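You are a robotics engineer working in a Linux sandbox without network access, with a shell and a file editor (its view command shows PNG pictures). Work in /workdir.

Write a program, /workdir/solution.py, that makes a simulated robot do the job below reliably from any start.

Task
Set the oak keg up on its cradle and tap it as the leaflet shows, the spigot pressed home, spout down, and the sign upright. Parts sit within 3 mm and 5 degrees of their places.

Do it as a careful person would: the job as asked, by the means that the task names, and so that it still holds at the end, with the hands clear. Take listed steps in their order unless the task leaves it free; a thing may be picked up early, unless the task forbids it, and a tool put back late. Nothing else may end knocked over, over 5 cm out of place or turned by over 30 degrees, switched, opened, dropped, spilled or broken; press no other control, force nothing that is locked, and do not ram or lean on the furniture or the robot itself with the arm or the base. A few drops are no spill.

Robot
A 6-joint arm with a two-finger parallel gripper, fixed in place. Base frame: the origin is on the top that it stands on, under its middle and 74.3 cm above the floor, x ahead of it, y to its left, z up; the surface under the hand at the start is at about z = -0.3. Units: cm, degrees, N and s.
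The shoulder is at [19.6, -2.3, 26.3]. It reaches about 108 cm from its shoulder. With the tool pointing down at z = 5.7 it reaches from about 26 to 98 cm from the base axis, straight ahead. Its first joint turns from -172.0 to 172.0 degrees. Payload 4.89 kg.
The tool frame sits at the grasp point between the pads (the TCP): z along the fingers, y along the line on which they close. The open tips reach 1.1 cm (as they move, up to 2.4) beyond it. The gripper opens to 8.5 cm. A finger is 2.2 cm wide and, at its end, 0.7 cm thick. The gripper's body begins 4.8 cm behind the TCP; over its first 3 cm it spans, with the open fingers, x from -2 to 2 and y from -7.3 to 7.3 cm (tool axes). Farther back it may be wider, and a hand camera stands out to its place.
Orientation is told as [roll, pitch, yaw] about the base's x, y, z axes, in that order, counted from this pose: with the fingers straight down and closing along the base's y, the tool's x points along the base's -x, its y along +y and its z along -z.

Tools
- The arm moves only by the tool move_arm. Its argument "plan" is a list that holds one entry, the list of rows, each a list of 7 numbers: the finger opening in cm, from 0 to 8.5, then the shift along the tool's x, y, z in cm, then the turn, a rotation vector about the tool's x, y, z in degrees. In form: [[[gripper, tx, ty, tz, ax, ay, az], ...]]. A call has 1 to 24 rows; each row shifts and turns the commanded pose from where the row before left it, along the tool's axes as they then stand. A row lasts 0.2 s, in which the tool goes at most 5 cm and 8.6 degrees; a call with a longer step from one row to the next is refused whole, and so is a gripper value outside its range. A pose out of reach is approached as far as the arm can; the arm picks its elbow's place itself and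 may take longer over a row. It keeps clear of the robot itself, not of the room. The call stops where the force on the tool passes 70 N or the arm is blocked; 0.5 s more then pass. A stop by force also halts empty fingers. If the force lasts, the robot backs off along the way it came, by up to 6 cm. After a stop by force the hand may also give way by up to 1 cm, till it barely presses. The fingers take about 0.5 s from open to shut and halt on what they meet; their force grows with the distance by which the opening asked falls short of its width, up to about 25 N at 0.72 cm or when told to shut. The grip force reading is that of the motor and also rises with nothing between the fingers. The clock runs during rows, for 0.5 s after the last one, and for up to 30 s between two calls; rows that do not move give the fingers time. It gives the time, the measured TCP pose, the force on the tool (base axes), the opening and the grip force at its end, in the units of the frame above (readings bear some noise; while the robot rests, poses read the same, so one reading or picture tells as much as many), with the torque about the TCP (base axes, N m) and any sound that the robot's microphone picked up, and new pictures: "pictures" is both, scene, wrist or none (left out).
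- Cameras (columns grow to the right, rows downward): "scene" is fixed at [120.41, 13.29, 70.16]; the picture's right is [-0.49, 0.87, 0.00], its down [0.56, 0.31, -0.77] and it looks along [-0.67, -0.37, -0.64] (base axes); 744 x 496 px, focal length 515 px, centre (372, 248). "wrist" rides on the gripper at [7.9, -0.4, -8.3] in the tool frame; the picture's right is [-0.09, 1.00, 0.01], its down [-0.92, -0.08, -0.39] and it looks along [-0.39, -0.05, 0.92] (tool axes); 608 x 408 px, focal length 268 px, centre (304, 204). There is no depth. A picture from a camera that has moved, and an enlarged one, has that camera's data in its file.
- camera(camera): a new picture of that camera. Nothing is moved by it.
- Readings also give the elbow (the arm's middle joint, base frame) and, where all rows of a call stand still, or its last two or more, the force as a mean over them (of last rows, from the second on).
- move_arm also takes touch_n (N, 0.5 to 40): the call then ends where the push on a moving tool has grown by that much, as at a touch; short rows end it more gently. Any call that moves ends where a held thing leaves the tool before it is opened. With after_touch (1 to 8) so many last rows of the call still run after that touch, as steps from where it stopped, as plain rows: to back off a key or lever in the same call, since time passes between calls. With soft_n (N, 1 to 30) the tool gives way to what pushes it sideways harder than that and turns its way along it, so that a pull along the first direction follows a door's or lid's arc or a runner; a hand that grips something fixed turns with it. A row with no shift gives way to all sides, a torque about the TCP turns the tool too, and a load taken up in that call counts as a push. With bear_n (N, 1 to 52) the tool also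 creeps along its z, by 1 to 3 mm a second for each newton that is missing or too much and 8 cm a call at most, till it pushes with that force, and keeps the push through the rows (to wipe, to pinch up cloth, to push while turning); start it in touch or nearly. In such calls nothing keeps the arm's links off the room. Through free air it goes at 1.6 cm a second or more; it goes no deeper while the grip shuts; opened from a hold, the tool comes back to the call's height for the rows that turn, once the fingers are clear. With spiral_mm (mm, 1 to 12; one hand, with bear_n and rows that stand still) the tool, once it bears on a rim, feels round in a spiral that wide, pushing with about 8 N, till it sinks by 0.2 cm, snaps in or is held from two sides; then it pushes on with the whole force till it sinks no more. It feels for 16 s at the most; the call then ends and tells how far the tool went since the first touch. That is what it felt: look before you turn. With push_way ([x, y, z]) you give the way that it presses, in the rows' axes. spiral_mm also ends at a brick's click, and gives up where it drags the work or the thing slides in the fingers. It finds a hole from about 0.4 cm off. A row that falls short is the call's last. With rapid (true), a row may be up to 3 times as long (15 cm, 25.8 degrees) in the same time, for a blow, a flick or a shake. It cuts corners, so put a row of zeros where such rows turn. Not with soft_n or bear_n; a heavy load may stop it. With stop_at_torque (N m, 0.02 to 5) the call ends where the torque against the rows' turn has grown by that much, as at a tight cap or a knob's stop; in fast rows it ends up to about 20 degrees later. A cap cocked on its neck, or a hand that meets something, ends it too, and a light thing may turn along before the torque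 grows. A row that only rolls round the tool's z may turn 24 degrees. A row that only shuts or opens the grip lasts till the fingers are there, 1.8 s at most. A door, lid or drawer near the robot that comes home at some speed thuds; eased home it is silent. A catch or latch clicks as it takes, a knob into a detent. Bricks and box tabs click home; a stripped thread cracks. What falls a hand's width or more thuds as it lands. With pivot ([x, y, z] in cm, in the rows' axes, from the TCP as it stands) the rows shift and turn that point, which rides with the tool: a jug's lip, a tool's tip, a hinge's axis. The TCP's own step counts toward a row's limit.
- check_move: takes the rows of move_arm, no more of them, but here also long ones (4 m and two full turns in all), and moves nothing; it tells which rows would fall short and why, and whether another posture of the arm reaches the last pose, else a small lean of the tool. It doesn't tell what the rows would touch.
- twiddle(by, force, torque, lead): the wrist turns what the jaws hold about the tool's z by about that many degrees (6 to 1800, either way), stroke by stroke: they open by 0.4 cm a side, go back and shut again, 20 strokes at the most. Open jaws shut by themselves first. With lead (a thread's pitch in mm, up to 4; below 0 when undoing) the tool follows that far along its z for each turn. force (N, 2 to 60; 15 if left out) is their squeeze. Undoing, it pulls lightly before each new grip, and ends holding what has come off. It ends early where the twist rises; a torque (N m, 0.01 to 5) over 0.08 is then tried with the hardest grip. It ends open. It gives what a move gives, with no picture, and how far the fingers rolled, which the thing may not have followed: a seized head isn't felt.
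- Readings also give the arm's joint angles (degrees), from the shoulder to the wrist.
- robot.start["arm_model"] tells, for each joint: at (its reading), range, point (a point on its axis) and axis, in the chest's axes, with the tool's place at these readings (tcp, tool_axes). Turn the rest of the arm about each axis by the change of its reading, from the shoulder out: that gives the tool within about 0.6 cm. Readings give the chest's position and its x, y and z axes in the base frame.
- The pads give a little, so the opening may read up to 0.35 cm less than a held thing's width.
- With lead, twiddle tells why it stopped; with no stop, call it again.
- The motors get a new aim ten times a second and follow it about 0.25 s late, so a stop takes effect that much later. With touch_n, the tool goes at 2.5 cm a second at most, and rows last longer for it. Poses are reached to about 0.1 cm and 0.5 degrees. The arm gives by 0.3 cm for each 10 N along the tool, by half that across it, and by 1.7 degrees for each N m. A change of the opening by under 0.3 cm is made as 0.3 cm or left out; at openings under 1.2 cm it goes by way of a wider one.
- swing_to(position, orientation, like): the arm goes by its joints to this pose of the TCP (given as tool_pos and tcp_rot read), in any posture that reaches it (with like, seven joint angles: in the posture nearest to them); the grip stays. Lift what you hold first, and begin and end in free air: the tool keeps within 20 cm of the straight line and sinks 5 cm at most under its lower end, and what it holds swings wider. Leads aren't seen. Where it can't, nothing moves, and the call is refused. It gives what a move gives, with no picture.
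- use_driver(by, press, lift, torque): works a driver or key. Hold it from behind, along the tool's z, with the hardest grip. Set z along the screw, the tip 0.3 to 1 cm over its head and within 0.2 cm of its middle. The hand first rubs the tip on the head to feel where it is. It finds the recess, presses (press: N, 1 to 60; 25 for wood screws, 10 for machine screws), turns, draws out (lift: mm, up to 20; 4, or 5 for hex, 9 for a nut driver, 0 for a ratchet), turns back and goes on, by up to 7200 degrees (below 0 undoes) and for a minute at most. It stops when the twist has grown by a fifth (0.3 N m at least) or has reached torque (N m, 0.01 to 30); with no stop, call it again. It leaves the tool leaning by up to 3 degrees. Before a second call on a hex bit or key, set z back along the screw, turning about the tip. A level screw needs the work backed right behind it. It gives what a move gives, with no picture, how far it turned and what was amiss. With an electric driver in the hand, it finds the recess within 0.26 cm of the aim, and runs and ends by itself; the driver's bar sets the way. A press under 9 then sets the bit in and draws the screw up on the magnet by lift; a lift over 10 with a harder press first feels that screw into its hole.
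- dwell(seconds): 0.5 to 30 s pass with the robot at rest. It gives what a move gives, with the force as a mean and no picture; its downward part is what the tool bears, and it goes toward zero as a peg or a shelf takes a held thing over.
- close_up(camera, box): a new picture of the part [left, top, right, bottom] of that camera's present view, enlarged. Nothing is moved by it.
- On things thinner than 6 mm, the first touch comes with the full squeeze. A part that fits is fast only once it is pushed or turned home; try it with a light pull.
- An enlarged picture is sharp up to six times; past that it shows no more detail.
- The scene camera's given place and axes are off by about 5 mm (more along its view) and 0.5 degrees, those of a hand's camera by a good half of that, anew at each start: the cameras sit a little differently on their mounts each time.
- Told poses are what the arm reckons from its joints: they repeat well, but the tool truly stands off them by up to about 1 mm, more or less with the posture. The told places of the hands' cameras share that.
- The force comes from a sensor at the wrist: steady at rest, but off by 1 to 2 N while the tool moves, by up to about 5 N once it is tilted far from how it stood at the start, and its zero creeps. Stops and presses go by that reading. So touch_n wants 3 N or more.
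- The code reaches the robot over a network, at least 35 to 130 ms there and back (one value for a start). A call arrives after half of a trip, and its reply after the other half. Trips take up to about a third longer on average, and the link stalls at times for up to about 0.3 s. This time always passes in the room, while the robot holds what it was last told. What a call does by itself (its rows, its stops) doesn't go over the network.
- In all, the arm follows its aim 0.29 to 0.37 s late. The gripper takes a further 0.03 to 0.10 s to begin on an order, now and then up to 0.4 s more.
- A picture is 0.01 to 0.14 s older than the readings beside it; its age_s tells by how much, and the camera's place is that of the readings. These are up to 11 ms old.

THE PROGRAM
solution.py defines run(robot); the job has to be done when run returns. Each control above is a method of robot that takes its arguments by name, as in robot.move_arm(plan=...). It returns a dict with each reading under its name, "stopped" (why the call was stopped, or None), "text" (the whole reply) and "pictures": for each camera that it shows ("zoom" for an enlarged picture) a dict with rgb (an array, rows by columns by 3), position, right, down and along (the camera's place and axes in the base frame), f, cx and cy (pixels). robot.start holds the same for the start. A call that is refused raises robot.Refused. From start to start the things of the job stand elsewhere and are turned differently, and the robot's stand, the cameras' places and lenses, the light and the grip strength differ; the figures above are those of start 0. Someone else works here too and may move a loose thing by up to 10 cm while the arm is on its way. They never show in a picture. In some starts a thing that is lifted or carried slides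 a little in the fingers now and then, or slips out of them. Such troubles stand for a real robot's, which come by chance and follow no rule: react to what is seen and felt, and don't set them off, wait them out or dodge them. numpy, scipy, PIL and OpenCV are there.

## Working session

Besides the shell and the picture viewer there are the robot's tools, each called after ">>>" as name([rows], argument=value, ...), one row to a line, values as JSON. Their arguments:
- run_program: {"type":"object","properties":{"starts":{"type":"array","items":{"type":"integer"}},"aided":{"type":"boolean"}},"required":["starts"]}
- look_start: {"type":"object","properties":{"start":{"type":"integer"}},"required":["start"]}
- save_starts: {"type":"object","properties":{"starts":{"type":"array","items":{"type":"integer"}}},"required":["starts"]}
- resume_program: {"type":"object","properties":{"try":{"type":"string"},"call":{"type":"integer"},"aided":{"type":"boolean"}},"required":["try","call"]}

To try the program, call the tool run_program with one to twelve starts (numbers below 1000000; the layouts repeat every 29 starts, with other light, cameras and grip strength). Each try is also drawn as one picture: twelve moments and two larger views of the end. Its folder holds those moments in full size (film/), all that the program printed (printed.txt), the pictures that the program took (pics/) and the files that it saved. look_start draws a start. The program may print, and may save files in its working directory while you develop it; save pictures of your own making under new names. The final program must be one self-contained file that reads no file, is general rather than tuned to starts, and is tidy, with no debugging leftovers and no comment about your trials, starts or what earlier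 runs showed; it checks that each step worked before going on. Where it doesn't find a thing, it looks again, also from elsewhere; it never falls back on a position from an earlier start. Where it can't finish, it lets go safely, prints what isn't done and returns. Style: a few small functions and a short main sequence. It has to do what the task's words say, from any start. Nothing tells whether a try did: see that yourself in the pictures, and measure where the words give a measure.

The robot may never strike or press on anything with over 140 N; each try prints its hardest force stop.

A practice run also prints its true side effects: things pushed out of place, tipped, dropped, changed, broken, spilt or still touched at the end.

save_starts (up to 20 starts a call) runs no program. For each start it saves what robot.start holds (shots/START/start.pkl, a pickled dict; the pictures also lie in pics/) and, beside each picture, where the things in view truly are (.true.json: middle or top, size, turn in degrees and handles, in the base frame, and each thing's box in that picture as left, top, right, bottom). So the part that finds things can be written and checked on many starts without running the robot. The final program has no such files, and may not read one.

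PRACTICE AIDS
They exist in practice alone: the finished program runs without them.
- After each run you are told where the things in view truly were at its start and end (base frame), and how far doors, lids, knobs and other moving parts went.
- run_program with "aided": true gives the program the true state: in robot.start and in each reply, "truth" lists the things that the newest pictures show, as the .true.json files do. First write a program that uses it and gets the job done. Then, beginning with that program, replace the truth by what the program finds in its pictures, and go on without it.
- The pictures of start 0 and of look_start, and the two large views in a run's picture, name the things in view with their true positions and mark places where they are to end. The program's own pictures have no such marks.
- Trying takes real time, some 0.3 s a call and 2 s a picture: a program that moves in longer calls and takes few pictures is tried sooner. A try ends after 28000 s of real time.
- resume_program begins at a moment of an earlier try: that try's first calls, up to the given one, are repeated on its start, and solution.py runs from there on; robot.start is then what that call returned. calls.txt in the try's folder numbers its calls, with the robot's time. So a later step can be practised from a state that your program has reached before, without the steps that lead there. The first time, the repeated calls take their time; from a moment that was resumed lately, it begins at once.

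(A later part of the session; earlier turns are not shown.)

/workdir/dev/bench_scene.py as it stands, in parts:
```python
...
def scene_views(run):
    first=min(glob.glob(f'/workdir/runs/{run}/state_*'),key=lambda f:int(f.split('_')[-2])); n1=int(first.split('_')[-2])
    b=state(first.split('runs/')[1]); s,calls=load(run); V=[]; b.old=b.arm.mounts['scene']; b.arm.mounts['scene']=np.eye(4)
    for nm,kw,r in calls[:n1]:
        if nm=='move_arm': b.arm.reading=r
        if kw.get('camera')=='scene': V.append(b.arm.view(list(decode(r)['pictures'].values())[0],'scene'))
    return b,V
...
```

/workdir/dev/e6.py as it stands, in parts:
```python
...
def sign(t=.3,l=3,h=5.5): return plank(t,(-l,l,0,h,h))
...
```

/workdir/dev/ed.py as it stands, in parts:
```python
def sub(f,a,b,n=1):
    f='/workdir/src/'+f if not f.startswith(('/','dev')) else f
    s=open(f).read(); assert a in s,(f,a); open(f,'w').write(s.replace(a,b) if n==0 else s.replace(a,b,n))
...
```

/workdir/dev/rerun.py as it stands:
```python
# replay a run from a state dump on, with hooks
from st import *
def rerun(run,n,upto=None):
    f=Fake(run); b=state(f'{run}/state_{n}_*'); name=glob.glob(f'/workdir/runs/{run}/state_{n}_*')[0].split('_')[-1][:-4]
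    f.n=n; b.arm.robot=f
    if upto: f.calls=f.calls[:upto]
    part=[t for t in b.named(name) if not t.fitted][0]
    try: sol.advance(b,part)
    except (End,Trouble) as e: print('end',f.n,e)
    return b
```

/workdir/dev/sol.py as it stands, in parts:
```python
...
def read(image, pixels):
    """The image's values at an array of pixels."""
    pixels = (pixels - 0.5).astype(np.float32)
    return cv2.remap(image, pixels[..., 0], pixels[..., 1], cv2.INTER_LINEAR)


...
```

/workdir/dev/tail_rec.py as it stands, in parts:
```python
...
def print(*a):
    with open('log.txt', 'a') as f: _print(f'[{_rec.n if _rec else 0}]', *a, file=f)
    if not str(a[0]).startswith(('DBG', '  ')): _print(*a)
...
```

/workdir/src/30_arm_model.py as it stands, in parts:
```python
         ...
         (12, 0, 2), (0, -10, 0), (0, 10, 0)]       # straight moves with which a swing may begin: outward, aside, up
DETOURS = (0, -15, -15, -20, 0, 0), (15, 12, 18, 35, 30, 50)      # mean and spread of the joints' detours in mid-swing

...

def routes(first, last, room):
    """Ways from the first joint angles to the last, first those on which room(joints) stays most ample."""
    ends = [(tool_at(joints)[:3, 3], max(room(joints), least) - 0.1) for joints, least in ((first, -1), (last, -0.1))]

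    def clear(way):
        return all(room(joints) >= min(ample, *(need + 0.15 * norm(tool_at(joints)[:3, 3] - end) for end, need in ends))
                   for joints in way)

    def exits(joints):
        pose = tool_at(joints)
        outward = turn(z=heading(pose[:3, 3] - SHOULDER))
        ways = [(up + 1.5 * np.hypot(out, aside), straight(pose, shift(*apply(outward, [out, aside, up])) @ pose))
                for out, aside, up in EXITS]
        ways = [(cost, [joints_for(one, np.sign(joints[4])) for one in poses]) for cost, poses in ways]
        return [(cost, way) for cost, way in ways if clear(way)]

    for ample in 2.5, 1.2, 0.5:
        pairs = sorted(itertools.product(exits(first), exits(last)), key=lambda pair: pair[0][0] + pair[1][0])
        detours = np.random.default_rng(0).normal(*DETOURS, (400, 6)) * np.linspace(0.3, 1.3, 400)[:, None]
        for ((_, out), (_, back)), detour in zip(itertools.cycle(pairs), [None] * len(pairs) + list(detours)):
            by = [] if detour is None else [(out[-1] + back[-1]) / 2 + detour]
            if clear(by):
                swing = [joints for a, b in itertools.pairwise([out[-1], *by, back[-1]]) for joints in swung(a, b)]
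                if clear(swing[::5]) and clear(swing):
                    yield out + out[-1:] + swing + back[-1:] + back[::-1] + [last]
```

```bash
cd /workdir && cat > tmp/e1.py <<'E'
from ed import *
sub('30_arm_model.py','''        detours = np.random.default_rng(0).normal(*DETOURS, (400, 6)) * np.linspace(0.3, 1.3, 400)[:, None]
''','''        detours = np.random.default_rng(0).uniform(*DETOURS, (400, 6)) * np.linspace(0.4, 1, 400)[:, None]
''')
sub('30_arm_model.py','''[(out[-1] + back[-1]) / 2 + detour]''','''[halfway(out[-1], back[-1]) + detour]''')
sub('30_arm_model.py','''DETOURS = (0, -15, -15, -20, 0, 0), (15, 12, 18, 35, 30, 50)      # mean and spread of the joints' detours in mid-swing''',
'''DETOURS = (-30, -50, -70, -90, -50, -120), (30, 10, 10, 60, 50, 120)       # how far the joints may stray in mid-swing''')
sub('30_arm_model.py','''def routes(''','''def halfway(first, last):
    """The joint angles between two others, with the wrist square unless it turns over."""
    middle = (first + last) / 2
    middle[4] = 45 * (np.sign(first[4]) + np.sign(last[4]))
    return middle


def routes(''')
E
./P tmp/e1.py; ./build.sh; cat > dev/bench_routes.py <<'E'
from rerun import *
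import time, io, contextlib
new=sol.routes; ns=dict(vars(sol)); src=open('/workdir/tmp/30_old.py').read(); exec(src[src.index('def routes'):].replace('yield out','global LAST; LAST=(ample,detour); yield out'),ns); old=ns['routes']
out=[]
def hook(a,b,room):
    ns['LAST']=None; t=time.time(); w=next(old(a,b,room),None); t=time.time()-t
    if ns['LAST']!=(2.5,None):
        u=time.time(); g=new(a,b,room); v=next(g,None); u=time.time()-u
        out.append(f"{'T' if a[4]*b[4]<0 else ''}{ns['LAST'] and ns['LAST'][0]}{'d' if ns['LAST'] and ns['LAST'][1] else ''},{w and len(w)},{t:.0f}s>{v and g.gi_frame.f_locals['ample']},{v and len(v)},{u:.0f}s")
    return old(a,b,room)
sol.routes=hook
for run in sys.argv[1:]:
    out.clear()
    for f in sorted(glob.glob(f'/workdir/runs/{run}/state_*')):
        with contextlib.redirect_stdout(io.StringIO()):
            try: rerun(run,int(f.split('_')[-2]))
            except Exception as e: pass
    print(run,*out,flush=True)
E
(T=560 ./P dev/bench_routes.py 049_start64 050_start63 041_start37 > tmp/o1.txt &); T=550 ./P dev/bench_routes.py 047_start66 049_start44 049_start76 039_start6; sleep 20; cat tmp/o1.txt
```

```text
047_start66 T1.2,67,1s>1.2,67,5s 1.2,29,1s>1.2,29,3s T1.2,58,0s>2.5,72,2s T0.5,68,5s>0.5,68,20s 0.5,28,4s>2.5,39,0s
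049_start44 2.5d,40,0s>2.5,29,0s 0.5,25,2s>0.5,25,7s None,None,1s>1.2,45,1s 1.2,28,1s>1.2,28,5s
049_start76 T2.5d,65,1s>2.5,68,1s T1.2d,56,0s>2.5,55,1s 1.2,21,1s>2.5,35,0s 2.5d,36,0s>2.5,35,0s 2.5d,40,0s>2.5,38,0s
039_start6 TNone,None,5s>0.5,82,24s T2.5d,59,1s>2.5,49,1s T1.2d,54,1s>1.2,51,5s 0.5,20,1s>2.5,41,1s 0.5,20,1s>2.5,41,0s
049_start64 TNone,None,5s>0.5,82,24s T2.5d,55,0s>2.5,47,0s T0.5d,45,1s>0.5,50,5s
050_start63 None,None,3s>2.5,40,0s None,None,1s>2.5,52,0s
```

```bash
cd /workdir && cat build.sh && ./build.sh && cat dev/cfg.json && wc -l src/*.py solution.py && ls | head -50 && cat S && cat L
```

```text
#!/bin/bash
# build.sh: dev build with recorder;  build.sh final: clean build
cd /workdir; cat src/*.py > dev/sol.py
if [ "$1" = final ]; then grep -v "print('DBG" dev/sol.py > solution.py; else cat dev/sol.py dev/tail_rec.py > solution.py; fi
python3 -c "import ast;ast.parse(open('/workdir/solution.py').read())"
{"most":1700}
   234 src/10_geometry.py
   167 src/20_kit.py
   155 src/30_arm_model.py
   295 src/40_vision.py
    95 src/50_arm.py
   164 src/60_bench.py
   380 src/70_finding.py
   175 src/75_planning.py
   261 src/80_handling.py
   107 src/90_main.py
  2093 solution.py
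  4126 total
L
P
S
build.sh
dev
pics
runs
shots
solution.py
src
src_v1
src_v2
src_v3
src_v4
src_v5
src_v6
start0
tmp
#!/bin/bash
# S runprefix: short summary of each log
for d in $(ls -d /workdir/runs/${1}*); do echo "## $(basename $d)"; python3 - $d <<'P'
import sys,re
out=[]; fs=[]; hs=[]
for l in open(sys.argv[1]+'/log.txt'):
    l=re.sub(r'  +',' ',l.rstrip()).replace('[ ','[').replace(' ]',']'); m=re.match(r'\[(\d+)\] (.*)',l)
    if not m: out.append(l[:150]); continue
    n,t=m.groups()
    if t.startswith('DBG found'): w=re.match(r'DBG found (\w+) \[(\S+).*?\] (\S+)',t); fs.append(w[1][:3]+t.split()[4][1:])
    elif t.startswith('DBG tumbled'): fs.append('t'+t.split()[3][1:])
    elif t.startswith('DBG opening'): fs.append('o'+t.split()[2][1:4])
    elif t.startswith('DBG hold'): hs.append(float(t.split()[-2]))
    elif t.startswith('DBG ===='): w=t.split(); out.append(f'{n}:{w[2]}' + (t[t.index('['):] if '[' in t and float(w[4])<2 else ''))
    elif t.startswith('DBG final'):
        v=list(map(float,t[t.index('[')+1:t.index(']')].split()))
        if v[1]>0.2 or v[2]>2.5 or 'False' in t: out.append(t[4:])
    elif 'JAM' in t: out.append('J')
    elif t.startswith('DBG spiral'): out.append('spiral')
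    elif t.startswith('DBG pull'): out.append('pull'+t[8:14])
    elif 'SOUND' in t: out.append('<'+t.split(': ')[1]+'>')
    elif 'STOP' in t:
        if 'sank' not in t: out.append(f'\n  {n} '+t[:70])
    elif not t.startswith('DBG'): out.append(f'\n  {n} '+t[:150])
print(' '.join(fs),'| hold min',min(hs,default=0)); print(' '.join(out))
P
done
#!/bin/bash
# L [run-glob]: show a log (default newest)
d=$(ls -dt /workdir/runs/${1:-}* | head -1); sed 's/DBG //; s/  */ /g; s/\[ /[/g; s/ \]/]/g' $d/log.txt | cut -c1-${W:-140}
```

>>> run_program(starts=[29,30,32,35,41,43], aided=true)

```text
start 29: the program ran to its end; ended at 1032 s after 702 calls; force stops 0; side effects: none; picture: runs/051_start29/film.png
truly, at the start (base frame, cm): cradle rail middle [23.4, -49.8, 1.6], turned 59.0 degrees; cradle saddle middle [18.6, -18.8, 2.3], turned -62.0 degrees; cradle rail middle [34.0, -26.3, 1.6], turned -143.0 degrees; cradle saddle middle [7.3, -24.0, 2.3], turned -20.0 degrees; small oak keg middle [79.3, -26.1, 7.2], turned -178.0 degrees; spigot handle middle [57.8, -40.7, 1.6], turned -175.0 degrees; wooden bung middle [47.2, -20.4, 2.4], turned 95.0 degrees; vent peg middle [78.7, -8.1, 1.3], turned -97.0 degrees; copper drip dish middle [92.8, -23.4, 0.8], turned 66.0 degrees; chalk sign middle [16.3, -39.0, 2.7], turned -178.0 degrees; wooden spigot middle [38.1, -42.1, 2.6], turned -178.0 degrees
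truly, at the end (base frame, cm): cradle rail middle [50.2, -28.3, 2.3], turned 93.0 degrees; cradle saddle middle [54.6, -32.4, 4.1], turned 3.0 degrees; cradle rail middle [58.6, -28.0, 2.3], turned -87.0 degrees; cradle saddle middle [54.2, -23.9, 4.1], turned -177.0 degrees; small oak keg middle [54.4, -28.2, 10.9], turned -177.0 degrees; spigot handle middle [53.8, -17.8, 8.8], turned 3.0 degrees; wooden bung middle [54.5, -28.2, 17.9], turned -168.0 degrees; vent peg middle [54.6, -28.2, 19.2], turned 103.0 degrees; copper drip dish middle [54.0, -17.7, 1.6], turned 134.0 degrees; chalk sign middle [47.5, -16.6, 3.0], turned 2.0 degrees; wooden spigot middle [54.0, -19.9, 6.6], turned -177.0 degrees
the sign is not where it was
The keg is set up and tapped.
real 974 s, robot 797 s, cpu 108

start 30: the program ran to its end; ended at 1013 s after 668 calls; force stops 0; side effects: none; picture: runs/051_start30/film.png
truly, at the start (base frame, cm): cradle rail middle [32.8, -59.1, 1.1], turned -2.0 degrees; cradle saddle middle [27.9, -82.6, 1.9], turned -115.0 degrees; cradle rail middle [34.7, -67.5, 1.1], turned 4.0 degrees; cradle saddle middle [34.4, -92.0, 1.9], turned 79.0 degrees; small oak keg middle [34.0, -18.2, 7.1], turned -87.0 degrees; spigot handle middle [49.7, -37.9, 1.2], turned -83.0 degrees; wooden bung middle [49.8, 2.4, 0.4], turned -115.0 degrees; vent peg middle [22.0, -61.5, 0.8], turned 169.0 degrees; copper drip dish middle [40.4, -6.2, 0.3], turned 33.0 degrees; chalk sign middle [47.1, -81.2, 2.3], turned -87.0 degrees; wooden spigot middle [50.3, -59.1, 2.3], turned -87.0 degrees
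truly, at the end (base frame, cm): cradle rail middle [36.5, -47.6, 1.9], turned 3.0 degrees; cradle saddle middle [31.8, -43.4, 3.8], turned 93.0 degrees; cradle rail middle [36.1, -38.7, 1.9], turned 3.0 degrees; cradle saddle middle [40.8, -43.0, 3.8], turned 93.0 degrees; small oak keg middle [36.3, -43.2, 11.1], turned -87.0 degrees; spigot handle middle [25.1, -43.8, 8.9], turned 93.0 degrees; wooden bung middle [36.3, -43.3, 18.5], turned -148.0 degrees; vent peg middle [36.3, -43.3, 19.9], turned -87.0 degrees; copper drip dish middle [25.1, -43.7, 1.1], turned -169.0 degrees; chalk sign middle [23.9, -50.5, 2.7], turned -87.0 degrees; wooden spigot middle [27.4, -43.6, 6.6], turned -87.0 degrees
the bung has slipped out
the sign has slipped out
The keg is set up and tapped.
real 976 s, robot 784 s, cpu 115

start 32: the program ran to its end; ended at 1389 s after 815 calls; force stops 0; side effects: none; picture: runs/051_start32/film.png
truly, at the start (base frame, cm): cradle rail middle [7.5, 54.0, 1.6], turned -96.0 degrees; cradle saddle middle [13.2, 20.4, 2.3], turned 71.0 degrees; cradle rail middle [50.9, 12.6, 1.6], turned 124.0 degrees; cradle saddle middle [23.5, -3.0, 2.3], turned 136.0 degrees; small oak keg middle [21.7, 71.4, 7.3], turned -83.0 degrees; spigot handle middle [26.3, 11.6, 1.6], turned 61.0 degrees; wooden bung middle [37.3, 96.2, 0.9], turned -30.0 degrees; vent peg middle [31.5, 34.3, 1.3], turned 126.0 degrees; copper drip dish middle [5.0, 66.3, 0.8], turned 128.0 degrees; chalk sign middle [39.0, 9.5, 2.7], turned -83.0 degrees; wooden spigot middle [40.6, 31.4, 2.7], turned -83.0 degrees
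truly, at the end (base frame, cm): cradle rail middle [26.0, 42.5, 2.3], turned -174.0 degrees; cradle saddle middle [21.3, 46.2, 4.1], turned -84.0 degrees; cradle rail middle [25.1, 50.9, 2.3], turned -174.0 degrees; cradle saddle middle [29.8, 47.2, 4.1], turned -84.0 degrees; small oak keg middle [25.6, 46.7, 10.9], turned -84.0 degrees; spigot handle middle [15.2, 45.5, 8.9], turned -83.0 degrees; wooden bung middle [25.6, 46.7, 18.0], turned -33.0 degrees; vent peg middle [25.7, 46.7, 19.3], turned 93.0 degrees; copper drip dish middle [15.1, 45.5, 1.6], turned -95.0 degrees; chalk sign middle [14.3, 39.0, 3.0], turned 97.0 degrees; wooden spigot middle [17.2, 45.8, 6.7], turned -84.0 degrees
the saddle has slipped out
there is no way to the saddle
there is no way to the saddle
the handle is not where it was
the sign is not where it was
The keg is set up and tapped.
real 1326 s, robot 987 s, cpu 263

start 35: the program ran to its end; ended at 730 s after 442 calls; force stops 0; side effects: none; picture: runs/051_start35/film.png
truly, at the start (base frame, cm): cradle rail middle [28.8, -29.6, 1.5], turned 176.0 degrees; cradle saddle middle [31.0, -35.0, 2.2], turned 5.0 degrees; cradle rail middle [25.7, -42.9, 1.5], turned 21.0 degrees; cradle saddle middle [31.2, -60.7, 2.2], turned -72.0 degrees; small oak keg middle [33.3, 9.9, 7.2], turned -89.0 degrees; spigot handle middle [44.3, -53.5, 2.0], turned -83.0 degrees; wooden bung middle [41.9, 30.7, 0.8], turned -157.0 degrees; vent peg middle [49.8, -44.6, 1.2], turned 150.0 degrees; copper drip dish middle [25.0, 29.1, 0.7], turned -110.0 degrees; chalk sign middle [37.7, -21.1, 3.7], turned -175.0 degrees; wooden spigot middle [48.2, -31.7, 2.6], turned -89.0 degrees; keg leaflet middle [63.6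, -11.8, 12.0], turned -95.0 degrees
truly, at the end (base frame, cm): cradle rail middle [34.7, -19.4, 2.2], turned -179.0 degrees; cradle saddle middle [39.0, -15.0, 4.1], turned -89.0 degrees; cradle rail middle [34.7, -10.8, 2.2], turned 1.0 degrees; cradle saddle middle [30.4, -15.1, 4.1], turned -89.0 degrees; small oak keg middle [34.8, -15.1, 11.0], turned -89.0 degrees; spigot handle middle [44.3, -53.5, 2.0], turned -83.0 degrees; vent peg middle [49.8, -44.6, 1.2], turned 150.0 degrees; copper drip dish middle [23.9, -15.1, 1.5], turned -77.0 degrees; chalk sign middle [17.4, -63.2, 2.2], turned 92.0 degrees; wooden spigot middle [65.3, 40.9, 0.6], turned -135.0 degrees; keg leaflet middle [63.6, -11.8, 12.0], turned -95.0 degrees
the saddle has slipped out
there is no way to put the spigot there
the spigot was not found
Not fitted: spigot, handle, bung, peg, sign
real 903 s, robot 452 s, cpu 367

start 41: the program ran to its end; ended at 1045 s after 697 calls; force stops 0; side effects: none; picture: runs/051_start41/film.png
truly, at the start (base frame, cm): cradle rail middle [32.4, -10.9, 1.6], turned -94.0 degrees; cradle saddle middle [6.1, -32.4, 2.3], turned -167.0 degrees; cradle rail middle [9.0, -52.2, 1.6], turned -164.0 degrees; cradle saddle middle [24.4, -54.6, 2.3], turned 76.0 degrees; small oak keg middle [73.5, -31.9, 7.6], turned 179.0 degrees; spigot handle middle [22.9, -21.9, 1.6], turned -112.0 degrees; wooden bung middle [72.5, -9.9, 0.9], turned -67.0 degrees; vent peg middle [20.9, -33.6, 1.3], turned -76.0 degrees; copper drip dish middle [81.7, -21.3, 0.8], turned -34.0 degrees; chalk sign middle [9.8, -40.6, 2.7], turned 179.0 degrees; wooden spigot middle [31.6, -45.4, 2.7], turned 179.0 degrees
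truly, at the end (base frame, cm): cradle rail middle [44.1, -32.4, 2.4], turned 89.0 degrees; cradle saddle middle [48.5, -37.0, 4.3], turned 179.0 degrees; cradle rail middle [53.0, -32.6, 2.4], turned -91.0 degrees; cradle saddle middle [48.7, -28.1, 4.3], turned -1.0 degrees; small oak keg middle [48.6, -32.6, 11.5], turned 179.0 degrees; spigot handle middle [48.8, -21.5, 9.3], turned 0.0 degrees; wooden bung middle [48.6, -32.6, 18.9], turned -170.0 degrees; vent peg middle [48.6, -32.6, 20.3], turned -100.0 degrees; copper drip dish middle [48.8, -21.5, 1.6], turned -177.0 degrees; chalk sign middle [42.1, -19.7, 3.1], turned 179.0 degrees; wooden spigot middle [48.8, -23.7, 7.0], turned 179.0 degrees
the dish has slipped out
the sign has slipped out
The keg is set up and tapped.
real 973 s, robot 782 s, cpu 110

start 43: the program ran to its end; ended at 940 s after 648 calls; force stops 0; side effects: none; picture: runs/051_start43/film.png
truly, at the start (base frame, cm): cradle rail middle [39.4, -14.3, 1.1], turned -105.0 degrees; cradle saddle middle [30.7, -7.0, 1.8], turned -158.0 degrees; cradle rail middle [23.8, -49.5, 1.1], turned 61.0 degrees; cradle saddle middle [15.4, -26.1, 1.8], turned 3.0 degrees; small oak keg middle [78.0, -22.6, 7.0], turned 178.0 degrees; spigot handle middle [36.0, -27.2, 1.1], turned 97.0 degrees; wooden bung middle [65.8, -31.4, 0.4], turned 124.0 degrees; vent peg middle [30.1, -37.4, 0.8], turned 31.0 degrees; copper drip dish middle [101.4, -30.6, 0.3], turned -97.0 degrees; chalk sign middle [14.1, -30.7, 2.2], turned 178.0 degrees; wooden spigot middle [35.9, -35.7, 2.2], turned 178.0 degrees
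truly, at the end (base frame, cm): cradle rail middle [57.4, -23.1, 1.9], turned 88.0 degrees; cradle saddle middle [52.9, -27.5, 3.8], turned -2.0 degrees; cradle rail middle [48.5, -22.8, 1.9], turned 88.0 degrees; cradle saddle middle [53.2, -18.5, 3.8], turned -2.0 degrees; small oak keg middle [53.0, -23.0, 10.9], turned 178.0 degrees; spigot handle middle [53.4, -12.0, 8.8], turned 178.0 degrees; wooden bung middle [53.1, -23.0, 18.4], turned 142.0 degrees; vent peg middle [53.1, -23.0, 19.8], turned 31.0 degrees; copper drip dish middle [53.4, -11.7, 1.1], turned -150.0 degrees; chalk sign middle [46.6, -10.1, 2.6], turned -2.0 degrees; wooden spigot middle [53.3, -14.1, 6.5], turned 178.0 degrees
The keg is set up and tapped.
real 941 s, robot 776 s, cpu 96
```

```bash
cd /workdir && ./S 051 && ./L 051_start35 | tail -60
```

```text
## 051_start29
keg.87 o.70 rac.93 rai.89 rai.93 sad.92 sad.87 sta.82 spi.96 sig.92 dis.96 o.80 bun.95 peg.95 han.95 sig.89 | hold min 0.75
170:rail 200:rail spiral 235:rail 265:saddle 298:saddle 331:dish 362:keg 394:spigot <snap> pull -0.51 pull -0.06 439:handle 488:bung 535:bung[0.2 0.23 3.79] 551:peg 606:sign 
  611 the sign is not where it was 643:sign final keg [0.12 0.21 0.53] True 
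  702 The keg is set up and tapped. 
  702 real 974 s, robot 797 s, cpu 108
## 051_start30
keg.85 o.0 rac.85 rai.88 rai.87 sad.88 sad.91 sta.88 spi.95 sig.92 dis.95 o.80 bun.95 peg.93 han.95 sig.93 | hold min 0.64
165:rail spiral 197:rail spiral 230:saddle 262:saddle 294:dish 326:keg 356:spigot <snap> pull -0.08 pull -0.08 402:handle 450:bung 
  458 STOP stopped in row 5: the held thing left the tool; the commanded pos 
  458 the bung has slipped out 466:bung 514:peg 569:sign 
  581 STOP stopped in row 8: the held thing left the tool; the commanded pos 
  581 the sign has slipped out 610:sign 
  668 The keg is set up and tapped. 
  668 real 976 s, robot 784 s, cpu 115
## 051_start32
keg.86 o.70 rac.85 rai.9 rai.92 sad.9 sad.91 sta.83 spi.95 sig.89 dis.95 o.80 bun.95 peg.92 han.93 sad.9 | hold min 0.65
173:rail 204:rail[0.28 0.29 2.63] spiral 239:rail spiral 272:saddle 311:saddle 
  323 STOP stopped in row 10: the held thing left the tool; the commanded po 
  323 the saddle has slipped out 354:saddle 
  362 there is no way to the saddle 362:saddle 
  367 there is no way to the saddle 367:saddle 399:saddle 428:saddle 465:dish 500:keg 532:spigot J J J J <snap> pull -0.44 580:handle 
  585 the handle is not where it was 593:handle 641:bung 691:peg 744:sign 
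  749 the sign is not where it was 757:sign 
  815 The keg is set up and tapped. 
  815 real 1326 s, robot 987 s, cpu 263
## 051_start35
keg.85 o.0 rac.89 rai.9 rai.92 sad.89 sad.91 sta.87 spi.96 sig.93 dis.96 o.80 bun.94 peg.94 han.39 t.9 | hold min 0.76
171:rail 202:rail 235:rail spiral 267:saddle 298:saddle 
  306 STOP stopped in row 5: the held thing left the tool; the commanded pos 
  306 the saddle has slipped out 314:saddle 345:dish spiral 382:keg 413:spigot 
  426 there is no way to put the spigot there <thud, thud> 442:spigot 
  442 the spigot was not found final sign [-0.94 41.91 0.81] True final bung [-17.59 49.48 0.27] True final peg [-0.76 75.69 0.4] True final handle [-1.77 35.1 83.03] True 
  442 Not fitted: spigot, handle, bung, peg, sign 
  442 real 903 s, robot 452 s, cpu 367
## 051_start41
keg.84 o.01 rac.91 rai.88 rai.88 sad.94 sad.91 sta.83 spi.96 sig.9 dis.9 o.80 bun.95 peg.93 han.91 sig.93 | hold min 0.72
178:rail spiral 211:rail 243:saddle 279:saddle 311:dish 
  324 STOP stopped in row 5: the held thing left the tool; the commanded pos 
  324 the dish has slipped out 331:dish 362:keg 393:spigot <snap> pull -0.29 pull -0.09 439:handle 487:bung 536:peg J 595:sign 
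  608 STOP stopped in row 9: the held thing left the tool; the commanded pos <thud> 
  608 the sign has slipped out 639:sign 
  697 The keg is set up and tapped. 
  697 real 973 s, robot 782 s, cpu 110
## 051_start43
keg.84 o.02 rac.87 rai.89 rai.9 sad.92 sad.93 sta.82 spi.95 sig.9 dis.92 o.80 bun.94 peg.95 han.94 | hold min 0.72
175:rail 207:rail spiral 240:saddle 272:saddle 305:dish spiral 340:keg 372:spigot <snap> pull -0.19 pull -0.13 418:handle 469:bung 519:bung[0.16 0.19 2.24] 535:peg 590:sign final keg [0.15 0.22 0.04] True final saddle [-0.16 0.21 0.11] True 
  648 The keg is set up and tapped. 
  648 real 941 s, robot 776 s, cpu 96
[353] grip 4.46 4.58 [-0.45 -0.19 0.5] None
[356] hold [0.11 -0.04 -0.02 0.21 -0.02 -0.03] 0.83 0.82 0.89
[364] hold [-0.04 0.02 0.02 -0.04 0.06 0.03] 0.9 0.85 0.9
[364] base [-0.02 0.14 0.1 -0. 0.02 0.] 0.47
[365] over [0.02 -0. 1.48 0.1 0.26 -0.] [-0.9 0. -0.5]
[366] base [-0.02 0.04 0.02 -0. 0.01 0.01] 0.3
[368] over [0.04 0.03 1.03 0.1 0.26 -0.] [-0.8 0.3 -0.3]
[369] down [-0.03 0.02 0.51 0.01 0.26 0.05] [-0.6 0.1 -0.7]
[370] down [-0.03 0.03 0.49 0.1 0.26 -0.] [-0.6 -0.1 -0.1]
[371] spiral [0.53 -0.15 -0.14 -0.01 -1.44 -2.05] [-0.55 0.5 6.9]
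[378] register [0. -0.02 0.04 0. 0. -0.03] 0.84
[382] register [0.02 -0.03 0.01 0. 0. -0.04] 0.79
[382] seen dish [-0.34 0.06 -0.03 -0.16 1.47 -0.82] 0.92
[382] inspected dish [0.06 -0.09 -0.09 -0.16 0.02 0.]
[382] ==== keg [1.06 25.24 1.53]
[388] before keg [-0.04 -0.01 -0.01 -0.08 -0. -0.04] 0.9 lean 9 cost 22 8
[390] grip 3.82 3.82 [-0.17 0.1 2.29] None
[393] hold [-0.01 -0.04 0.06 -0.4 -0.12 0.21] 0.82 0.92 0.89
[399] hold [-0.04 0.04 -0.01 0.07 0.28 -0.04] 0.76 0.89 0.82
[399] base [0. 0.01 0.01 -0. 0. -0.03] 0.63
[400] over [-0.06 0.04 2.11 0.02 0.21 0.25] [0.1 0. -5.1]
[401] base [-0.01 -0. 0.02 -0. -0. -0.03] 0.63
[402] over [-0.05 0.03 1.74 -0.06 0.26 0.23] [0.5 0.3 -4.8]
[403] down [-0.06 0.04 -0. -0.06 0.26 0.23] [0.5 0.2 -4.8]
[409] register [-0.02 -0.03 0.02 0. 0. -0.06] 0.72
[413] register [0.01 -0.01 -0.03 0. 0. -0.05] 0.75
[413] neck 0.85 0.77
[413] seen keg [0.07 0.04 -0.1 0.25 -0.04 -0.09] 0.85
[413] inspected keg [0. 0.08 -0.08 0.18 0.22 0.1]
[413] ==== spigot [-21.7 27.78 3.28]
[417] neighbour peg 0.85
[418] before spigot [-0.02 0.01 0.01 0. 0.05 -0.07] 0.93 lean 3 cost 15 5
[420] grip 2.27 2.29 [0.19 -0.03 0.73] None
[423] hold [0.02 0.04 0.07 0.04 0.22 -0.06] 0.64 0.77 0.84
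[426] there is no way to put the spigot there
[441] SOUND heard: thud, thud
[442] seen spigot [0. 0. 0. 0. 0. 0.] 0.0
[442] seen spigot [0. 0. 0. 0. 0. 0.] 0.0
[442] seen spigot [0. 0. 0. 0. 0. 0.] 0.0
[442] ==== spigot False
[442] seen spigot [0. 0. 0. 0. 0. 0.] 0.0
[442] seen spigot [0. 0. 0. 0. 0. 0.] 0.0
[442] seen spigot [0. 0. 0. 0. 0. 0.] 0.0
[442] seen spigot [0. 0. 0. 0. 0. 0.] 0.0
[442] seen spigot [0. 0. 0. 0. 0. 0.] 0.0
[442] seen spigot [0. 0. 0. 0. 0. 0.] 0.0
[442] seen spigot [0. 0. 0. 0. 0. 0.] 0.0
[442] the spigot was not found
[442] final keg [0.07 0.11 0.3] True
[442] final rail [-0.06 0.07 0.2] True
[442] final rail [-0.07 0.12 0.24] True
[442] final saddle [-0.11 0.12 0.18] True
[442] final saddle [-0.12 0.13 0.38] True
[442] final sign [-0.94 41.91 0.81] True
[442] final dish [-0.09 0.14 0.16] True
[442] final bung [-17.59 49.48 0.27] True
[442] final peg [-0.76 75.69 0.4] True
[442] final handle [-1.77 35.1 83.03] True
[442] Not fitted: spigot, handle, bung, peg, sign
[442] real 903 s, robot 452 s, cpu 367
```

```bash
cd /workdir && cat src/30_arm_model.py src/75_planning.py
```

```text
# ---------------------------------------------------------------- the robot's build

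DOWN = turn(y=180)                                  # the tool at roll, pitch and yaw 0
SHOULDER = np.array([6.0, 0.0, 26.3])               # where the first two axes cross
UPPER_ARM, FOREARM, WRIST_SIDE, WRIST_LENGTH, HAND_LENGTH = 42.5, 39.2, 13.4, 10.0, 24.18
HAND_CAMERA = (7.9, 0, -8.3)
JOINT_LIMITS = np.array([[-165, 165], [-90, 108], [7, 158.8], [-44, 268], [15, 155], [-171, 171]])
EXITS = [(0, 0, 0), (0, 0, 5), (0, 0, 10), (0, 0, 17), (0, 0, 26), (8, 0, 8), (-8, 0, 8), (14, 0, 20), (-14, 0, 20),
         (12, 0, 2), (0, -10, 0), (0, 10, 0)]       # straight moves with which a swing may begin: outward, aside, up
DETOURS = (-30, -50, -70, -90, -50, -120), (30, 10, 10, 60, 50, 120)       # how far the joints may stray in mid-swing


def tip_reach(opening):
    """How far the finger tips stand out beyond the TCP."""
    return np.sqrt(5.75 ** 2 - (opening / 2 - 0.57) ** 2) - 3.3


@lru_cache(maxsize=None)
def hand_shape(opening):
    """The gripper and its camera in the tool frame; the two pads come first."""
    half, tip = opening / 2, tip_reach(opening)

    def link(width, *corners):
        return Shape([np.array([(x, y, z) for y, z in corners for x in (-width, width)])])

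    pad = block((-1.1, 1.1), (half, half + 0.75), (tip - 3.75, tip))
    finger = (block((-0.75, 0.75), (half + 0.7, half + 1.4), (tip - 3.8, tip - 0.5))
              + block((-1.4, 1.4), (half + 0.1, half + 1.5), (tip - 5.2, tip - 3.75))
              + link(1.9, (half + 0.15, tip - 4.4), (half + 1.4, tip - 4.9), (2.0, -8.2), (0.7, -7.6))
              + link(0.8, (half + 1.4, tip - 3.8), (half + 3.2, tip - 4.4), (5.9 + 0.35 * half, tip - 8.8),
                     (5.6 + 0.25 * half, tip - 10.2), (3.0, -9.0)))
    body = (link(1.8, (-1.8, -4.8), (1.8, -4.8), (4.2, -8), (-4.2, -8), (4, -10), (-4, -10))
            + Shape(lathe((3.9, -20), (3.9, -10)).solids)
            + block((-5.5, -3), (-1.8, 1.8), (-12.1, -8.2))
            + block((3.5, 10.3), (-2.3, 2.3), (-12.4, -7.9)))
    return pad + pad.moved(turn(z=180)) + finger + finger.moved(turn(z=180)) + body


MOUNTING = (block((-13.2, 15.3), (-21.8, 13.2), (6.5, 10.3)) + Shape(lathe((10, -1.5), (10, 7)).solids)
            + block((-11.5, -5.5), (-20, -14), (10, 120)))          # the robot's plate, its foot and its pole
TRUNK = Shape(lathe((7.5, 10), (7.5, 33)).solids).moved(shift(*SHOULDER[:2]))


def tool_at(joints):
    swing, upper, elbow, bend, side, roll = joints
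    wrist = turn(z=swing) @ turn(y=upper) @ shift(z=UPPER_ARM) @ turn(y=elbow) @ shift(0, WRIST_SIDE, FOREARM)
    return (shift(*SHOULDER) @ wrist @ turn(y=-bend) @ shift(WRIST_LENGTH) @ turn(x=90 - side) @ DOWN
            @ turn(z=roll) @ shift(z=HAND_LENGTH))


def joints_for(tool, posture=1):
    """The joint angles, elbow up, for a tool pose; in posture -1 the wrist is turned over."""
    wrist = tool[:3, 3] - HAND_LENGTH * tool[:3, 2] - SHOULDER
    out = np.hypot(*wrist[:2])
    if out < WRIST_SIDE + 1:
        return np.zeros(6)
    swing = heading(wrist) - np.degrees(np.arcsin(WRIST_SIDE / out))
    axes = turn(z=-swing) @ tool @ DOWN
    pitch = np.arctan2(axes[0, 2], axes[2, 2]) + np.pi * (posture < 0)
    side, roll = posture * np.arccos(np.clip(-axes[1, 2], -1, 1)), np.arctan2(-posture * axes[1, 0], posture * axes[1, 1])
    x, z = np.sqrt(out ** 2 - WRIST_SIDE ** 2) - WRIST_LENGTH * np.cos(pitch), wrist[2] + WRIST_LENGTH * np.sin(pitch)
    elbow = np.arccos(np.clip((x * x + z * z - UPPER_ARM ** 2 - FOREARM ** 2) / (2 * UPPER_ARM * FOREARM), -1, 1))
    upper = np.arctan2(x, z) - np.arctan2(FOREARM * np.sin(elbow), UPPER_ARM + FOREARM * np.cos(elbow))
    return np.array([swing, *np.degrees([upper, elbow, upper + elbow - pitch, side, roll])])


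def leeway(joints):
    """How far each joint keeps from its limits; below 0 for a pose out of reach."""
    joints = np.r_[joints[:4], abs(joints[4]), joints[5]]
    return np.minimum(joints - JOINT_LIMITS[:, 0], JOINT_LIMITS[:, 1] - joints)


def link_points(joints):
    """Points along the middle of the upper arm, of the forearm and of the wrist."""
    shoulder = shift(*SHOULDER) @ turn(z=joints[0]) @ turn(y=joints[1])
    elbow = shoulder @ shift(z=UPPER_ARM) @ turn(y=joints[2])
    wrist = elbow @ shift(z=FOREARM) @ turn(y=-joints[3])
    bends = [(0, y, 0) for y in (-3, 0, 4, 8)] + [(x, WRIST_SIDE, 0) for x in (-3, 0, 3, 6)]
    return (apply(shoulder, np.linspace([0, 13.8, 0], [0, 13.8, UPPER_ARM], 12)),
            apply(elbow, np.linspace([0, 0.7, 0], [0, 0.7, FOREARM], 12)),
            np.r_[apply(wrist, bends), apply(tool_at(joints), [(0, 0, z) for z in (-27, -24.5, -22)])])


def arm_shape(joints):
    """The arm's links, roughly."""
    cube = grid(*[(-4.5, 4.5)] * 3).reshape(-1, 1, 3)
    return sum((Shape([(points + cube).reshape(-1, 3)]) for points in link_points(joints)), TRUNK)


def clearance(joints, opening, obstacles, load=None, most=3.0):
    """How far the robot, and the points of a load in its tool frame, keep from the obstacles; below 0 out of reach."""
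    tool = tool_at(joints)
    hand = apply(tool, hand_shape(round(opening, 1)).skin)
    points = hand if load is None else np.r_[hand, apply(tool, load)]
    upper_arm, forearm, wrist = link_points(joints)

    def apart(a, b):
        return norm(a[:, None] - b, axis=2).min()

    return min(obstacles.gap(points, most), obstacles.gap(np.r_[forearm, wrist], most + 5) - 5,
               MOUNTING.gap(upper_arm, most + 6) - 6, TRUNK.gap(points, most), TRUNK.gap(wrist, most + 5) - 5,
               apart(upper_arm, points[::20]) - 8, apart(upper_arm, wrist) - 10,
               2.5 * (apart(forearm, points[::20]) - 4.5), 2 + 0.6 * np.delete(leeway(joints), 4).min())


def straight(a, b, step=3.0, turn_step=6.0):
    """Poses along the straight way from a to b, without a."""
    way = offset(a, b)
    count = int(max(norm(way[:3]) / step, norm(way[3:]) / turn_step)) + 1
    return [a @ nudge(way * i / count) for i in range(1, count + 1)]


def swung(first, last):
    """Joint angles that turn evenly from the first to the last, starting and ending gently."""
    coarse = [tool_at(joints) for joints in np.linspace(first, last, 9)]
    steps = np.array([offset(p, q) for p, q in zip(coarse, coarse[1:])])
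    count = int(8 * max(norm(steps[:, :3], axis=1).max() / 4.2, norm(steps[:, 3:], axis=1).max() / 7.5)) + 1
    shares = np.cumsum([0.33, 0.67] + [1] * max(count - 2, 0) + [0.67, 0.33])
    return [first + (last - first) * share / shares[-1] for share in shares]


def halfway(first, last):
    """The joint angles between two others, with the wrist square unless it turns over."""
    middle = (first + last) / 2
    middle[4] = 45 * (np.sign(first[4]) + np.sign(last[4]))
    return middle


def routes(first, last, room):
    """Ways from the first joint angles to the last, first those on which room(joints) stays most ample."""
    ends = [(tool_at(joints)[:3, 3], max(room(joints), least) - 0.1) for joints, least in ((first, -1), (last, -0.1))]

    def clear(way):
        return all(room(joints) >= min(ample, *(need + 0.15 * norm(tool_at(joints)[:3, 3] - end) for end, need in ends))
                   for joints in way)

    def exits(joints):
        pose = tool_at(joints)
        outward = turn(z=heading(pose[:3, 3] - SHOULDER))
        ways = [(up + 1.5 * np.hypot(out, aside), straight(pose, shift(*apply(outward, [out, aside, up])) @ pose))
                for out, aside, up in EXITS]
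        ways = [(cost, [joints_for(one, np.sign(joints[4])) for one in poses]) for cost, poses in ways]
        return [(cost, way) for cost, way in ways if clear(way)]

    for ample in 2.5, 1.2, 0.5:
        pairs = sorted(itertools.product(exits(first), exits(last)), key=lambda pair: pair[0][0] + pair[1][0])
        detours = np.random.default_rng(0).uniform(*DETOURS, (400, 6)) * np.linspace(0.4, 1, 400)[:, None]
        for ((_, out), (_, back)), detour in zip(itertools.cycle(pairs), [None] * len(pairs) + list(detours)):
            by = [] if detour is None else [halfway(out[-1], back[-1]) + detour]
            if clear(by):
                swing = [joints for a, b in itertools.pairwise([out[-1], *by, back[-1]]) for joints in swung(a, b)]
                if clear(swing[::5]) and clear(swing):
                    yield out + out[-1:] + swing + back[-1:] + back[::-1] + [last]


# ---------------------------------------------------------------- choosing grips

@dataclass(eq=False)
class Hold:
    """A thing's pose in the tool frame, by one of its grips."""
    pose: np.ndarray
    grip: Grip
    cost: float


@dataclass
class Stance:
    """How the hand stands at a thing, where it waits open before or after, and where it holds the thing clear."""
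    tool: np.ndarray
    posture: int
    opening: float
    away: np.ndarray
    hover: np.ndarray
    cost: float


@lru_cache(maxsize=None)
def holds(thing):
    """All ways to hold a thing, the best first: in the middle of the pads, by their ends, or by their corners."""
    found = []
    for grip, lean, flip in itertools.product(thing.grips, range(-170, 181, 10), (0, 180)):
        if flip and thing.repeat < 360 and abs(grip.frame[2, 1]) < 0.5:     # the same as on a likeness of the thing
            continue
        facing = grip.frame @ turn(z=flip) @ DOWN @ turn(y=lean)
        slant = min(180 - tilt(facing), 70)
        end_on = max(30 - angle(facing[:3, :3] @ HAND_CAMERA, UP), 0)       # the camera should see the thing's foot
        for aside, depth, cost in [(0, grip.depth, 0), (0, 0.35, 20), (0, 0.15, 45), (-0.7, 0.38, 35), (0.7, 0.38, 35),
                                   (0, 0, 70), (-0.9, 0.1, 70), (0.9, 0.1, 70)]:
            tool = facing @ shift(aside, 0, depth - tip_reach(grip.width))
            found.append(Hold(inv(tool), grip, grip.cost + cost + 0.3 * slant + 0.01 * slant ** 2 + 2 * end_on))
    return sorted(found, key=lambda hold: hold.cost)


@lru_cache(maxsize=None)
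def only_pads_touch(thing, hold):
    hand, skin = hand_shape(round(hold.grip.width + 0.25, 1)), apply(hold.pose, thing.shape.skin)
    return hand.gap(skin, 1) > 0.05 and hand.gap(skin * [1, 0, 1] - [0, 0, 0.5], 1) > 0.05


def strain(tool, posture):
    """What it costs to be near the joints' limits; infinite beyond them."""
    free = leeway(joints_for(tool, posture))
    return 2 * np.maximum(15 - free, 0).sum() + 60 * (posture < 0) if free.min() > 0 else np.inf


def stance(tool, posture, width, place, obstacles, least):
    """The stance for a tool pose at a place, or None where there is no room."""
    def room(pose, opening, most=3.0):
        return clearance(joints_for(pose, posture), opening, obstacles, most=most) if strain(pose, posture) < np.inf else -1

    shut = room(tool, width, 0.7)
    outs = [aside * np.cross(UP, place.way) - (place.entry + HOVER) * place.way for aside in (0, 4, -4) if shut > least]
    hover = next((shift(*out) @ tool for out in outs if room(shift(*out) @ tool, width, 0.7) > least), None)
    for spare in (2.0, 1.2, 0.7) if hover is not None else ():
        opening = min(width + spare, 8.5)
        there = min(shut, room(tool, opening, 0.7))
        for back in (-tool[:3, 2], UP, 0.6 * (UP - tool[:3, 2])) if there > least else ():
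            away = shift(*5 * back) @ tool
            if all(room(pose, opening, 0.7) > min(there, 0.6) - 0.05 for pose in straight(tool, away, 1.3)):
                cost = strain(tool, posture) + 10 * (2 - spare) + 20 * (0.7 - there) + 5 * (3 - room(away, opening))
                blind = obstacles.hides(apply(hover, HAND_CAMERA), place.goal[None, :3, 3] - (place.entry + 0.2) * place.way)[0]
                return Stance(tool, posture, opening, away, hover, cost + 20 * blind)
    return None


def stance_at(bench, thing, place, hold, width, obstacles, least=0.07):
    """The best stance for a thing that is held so at a place, or None."""
    tools = thing.likenesses(place.goal) @ inv(hold)
    lowest = (tools[:, 2, :3] @ hand_shape(round(width, 1)).corners.T).min(1) + tools[:, 2, 3] - bench.level
    postures = (1, -1) if norm(place.goal[:2, 3] - SHOULDER[:2]) < 40 else (1,)
    options = itertools.product(tools[(tools[:, 2, 2] < 0.1) & (lowest > least)], postures)
    best = None
    for tool, posture in sorted(options, key=lambda option: strain(*option)):
        if strain(tool, posture) + 3 < (best.cost if best else np.inf) and not bench.bars(tool):
            found = stance(tool, posture, width, place, obstacles, least)
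            best = found if found and (not best or found.cost < best.cost) else best
    return best


def far_over(thing):
    """Whether it is a keg that has rolled too far to be righted with one grip."""
    return thing.name == 'keg' and tilt(thing.pose) > 70 and abs(thing.pose[2, 1]) < 0.5


def righting(thing):
    """The moves that roll a fallen keg upright on the bench, or half way; the fingers cannot hold it out sideways."""
    if thing.name != 'keg' or tilt(thing.pose) < 7:
        return []
    spot = shift(*thing.middle[:2], thing.body.corners[:, 2].min())
    axis = slanted(heading(thing.pose[:3, 2]) - 90, 90)
    return [spot @ thing.resting(turn(*axis * by) @ scaled(thing.pose, 0)) @ inv(thing.pose)
            for by in np.linspace(0, tilt(thing.pose) / (2 if far_over(thing) else 1), 24)]


def stops(bench, thing):
    """Places to put a thing down meanwhile: in its holder, or any way up on the roomiest spot near by."""
    if thing.name == 'keg':         # it is too heavy to be held out sideways
        return [bench.spot(seat @ turn(z=yaw), 1.6, 6) for seat in bench.holder_seats(thing) for yaw in (0, 180)]
    others = bench.bodies(thing) + block((-11, 11), (-22, 10), (0, 15)).moved(bench.top)

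    def merit(spot):
        reach = norm(spot[:2] - SHOULDER[:2])
        room = others.gap(spot + np.outer([0.2, 6, 12], UP), 16)
        return room - 0.06 * norm(spot - thing.middle) - 0.5 * max(abs(reach - 60) - 12, 0)

    spots = grid(np.arange(-48, 49, 3), np.arange(-18, 19, 3), [0]).reshape(-1, 3)
    spot = bench.top @ shift(*max(spots, key=lambda spot: merit(apply(bench.top, spot))))
    holder = [] if thing.home is None else [bench.spot(thing.home, 1.6, 6)]
    return holder + [bench.spot(spot @ turn(z=yaw) @ rest) for rest in thing.rests[not KINDS[thing.name].stands:]
                     for yaw in range(0, (thing.repeat or 1) if abs(rest[2, 2]) > 0.99 else 360, 90)]


class Planner:
    """Chooses how to take one thing from where it lies to a place."""

    def __init__(self, bench, thing):
        self.bench, self.thing, self.stances = bench, thing, {}
        self.obstacles = bench.obstacles(thing, *bench.riders(thing))
        self.riders = sum((rider.body for rider in bench.riders(thing)), Shape())
        self.here, self.righting = bench.spot(thing.pose, 1), righting(thing)[::-3]

    def stance(self, place, hold):
        if (id(place), hold) not in self.stances:
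            obstacles = self.obstacles + self.riders if place is self.here else self.obstacles
            found = stance_at(self.bench, self.thing, place, hold.pose, hold.grip.width, obstacles)
            far = place is self.here and norm(self.thing.middle[:2] - SHOULDER[:2]) > 85
            self.stances[id(place), hold] = found or far and hold.grip.width < 2.7 and self.twisted_stance(hold)
        return self.stances[id(place), hold]

    def twisted_stance(self, hold):
        """A stance at a narrow thing that cannot be reached squarely: the closing fingers turn it on the bench."""
        thing = self.thing
        pivot = shift(*(thing.pose @ hold.grip.frame)[:3, 3])
        for twist in 15, -15, 25, -25, 35, -35:
            place = self.bench.spot(pivot @ turn(z=twist) @ inv(pivot) @ thing.pose, 1)
            found = stance_at(self.bench, thing, place, hold.pose, min(hold.grip.width + 4, 8), self.obstacles + thing.body)
            if found and self.bench.bodies(thing).gap(apply(place.goal, thing.shape.skin), 1) > 0.5:
                found.cost += 20 + 2 * abs(twist)
                return found
        return None

    def suits(self, hold, *places):
        places = sorted(places, key=lambda place: abs(place.goal[2, 2]))        # lying things leave the fewest choices
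        if not only_pads_touch(self.thing, hold) or not all(self.stance(place, hold) for place in places):
            return False
        takes = [self.stance(place, hold) for place in places if place is self.here]
        return all(clearance(joints_for(roll @ take.tool, take.posture), hold.grip.width, self.obstacles) > 0
                   for take in takes for roll in self.righting)

    def shared_hold(self, a, b):
        """The best hold that suits both places, or None."""
        best, least = None, np.inf
        for hold in holds(self.thing):
            if hold.cost + 10 < least and self.suits(hold, a, b):
                cost = hold.cost + self.stance(a, hold).cost + self.stance(b, hold).cost
                best, least = (hold, cost) if cost < least else (best, least)
        return best

    def next_move(self, places):
        """The hold, the stance to take it, and one of the places or else a stop on the way there; or None."""
        meanwhile = stops(self.bench, self.thing)
        for _ in range(4) if self.shared_hold(self.here, self.here) else ():
            for place in places:
                hold = self.shared_hold(self.here, place)
                if hold:
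                    return hold, self.stance(self.here, hold), place
            places = [stop for stop in meanwhile if any(self.shared_hold(place, stop) for place in places)]
        return None
```

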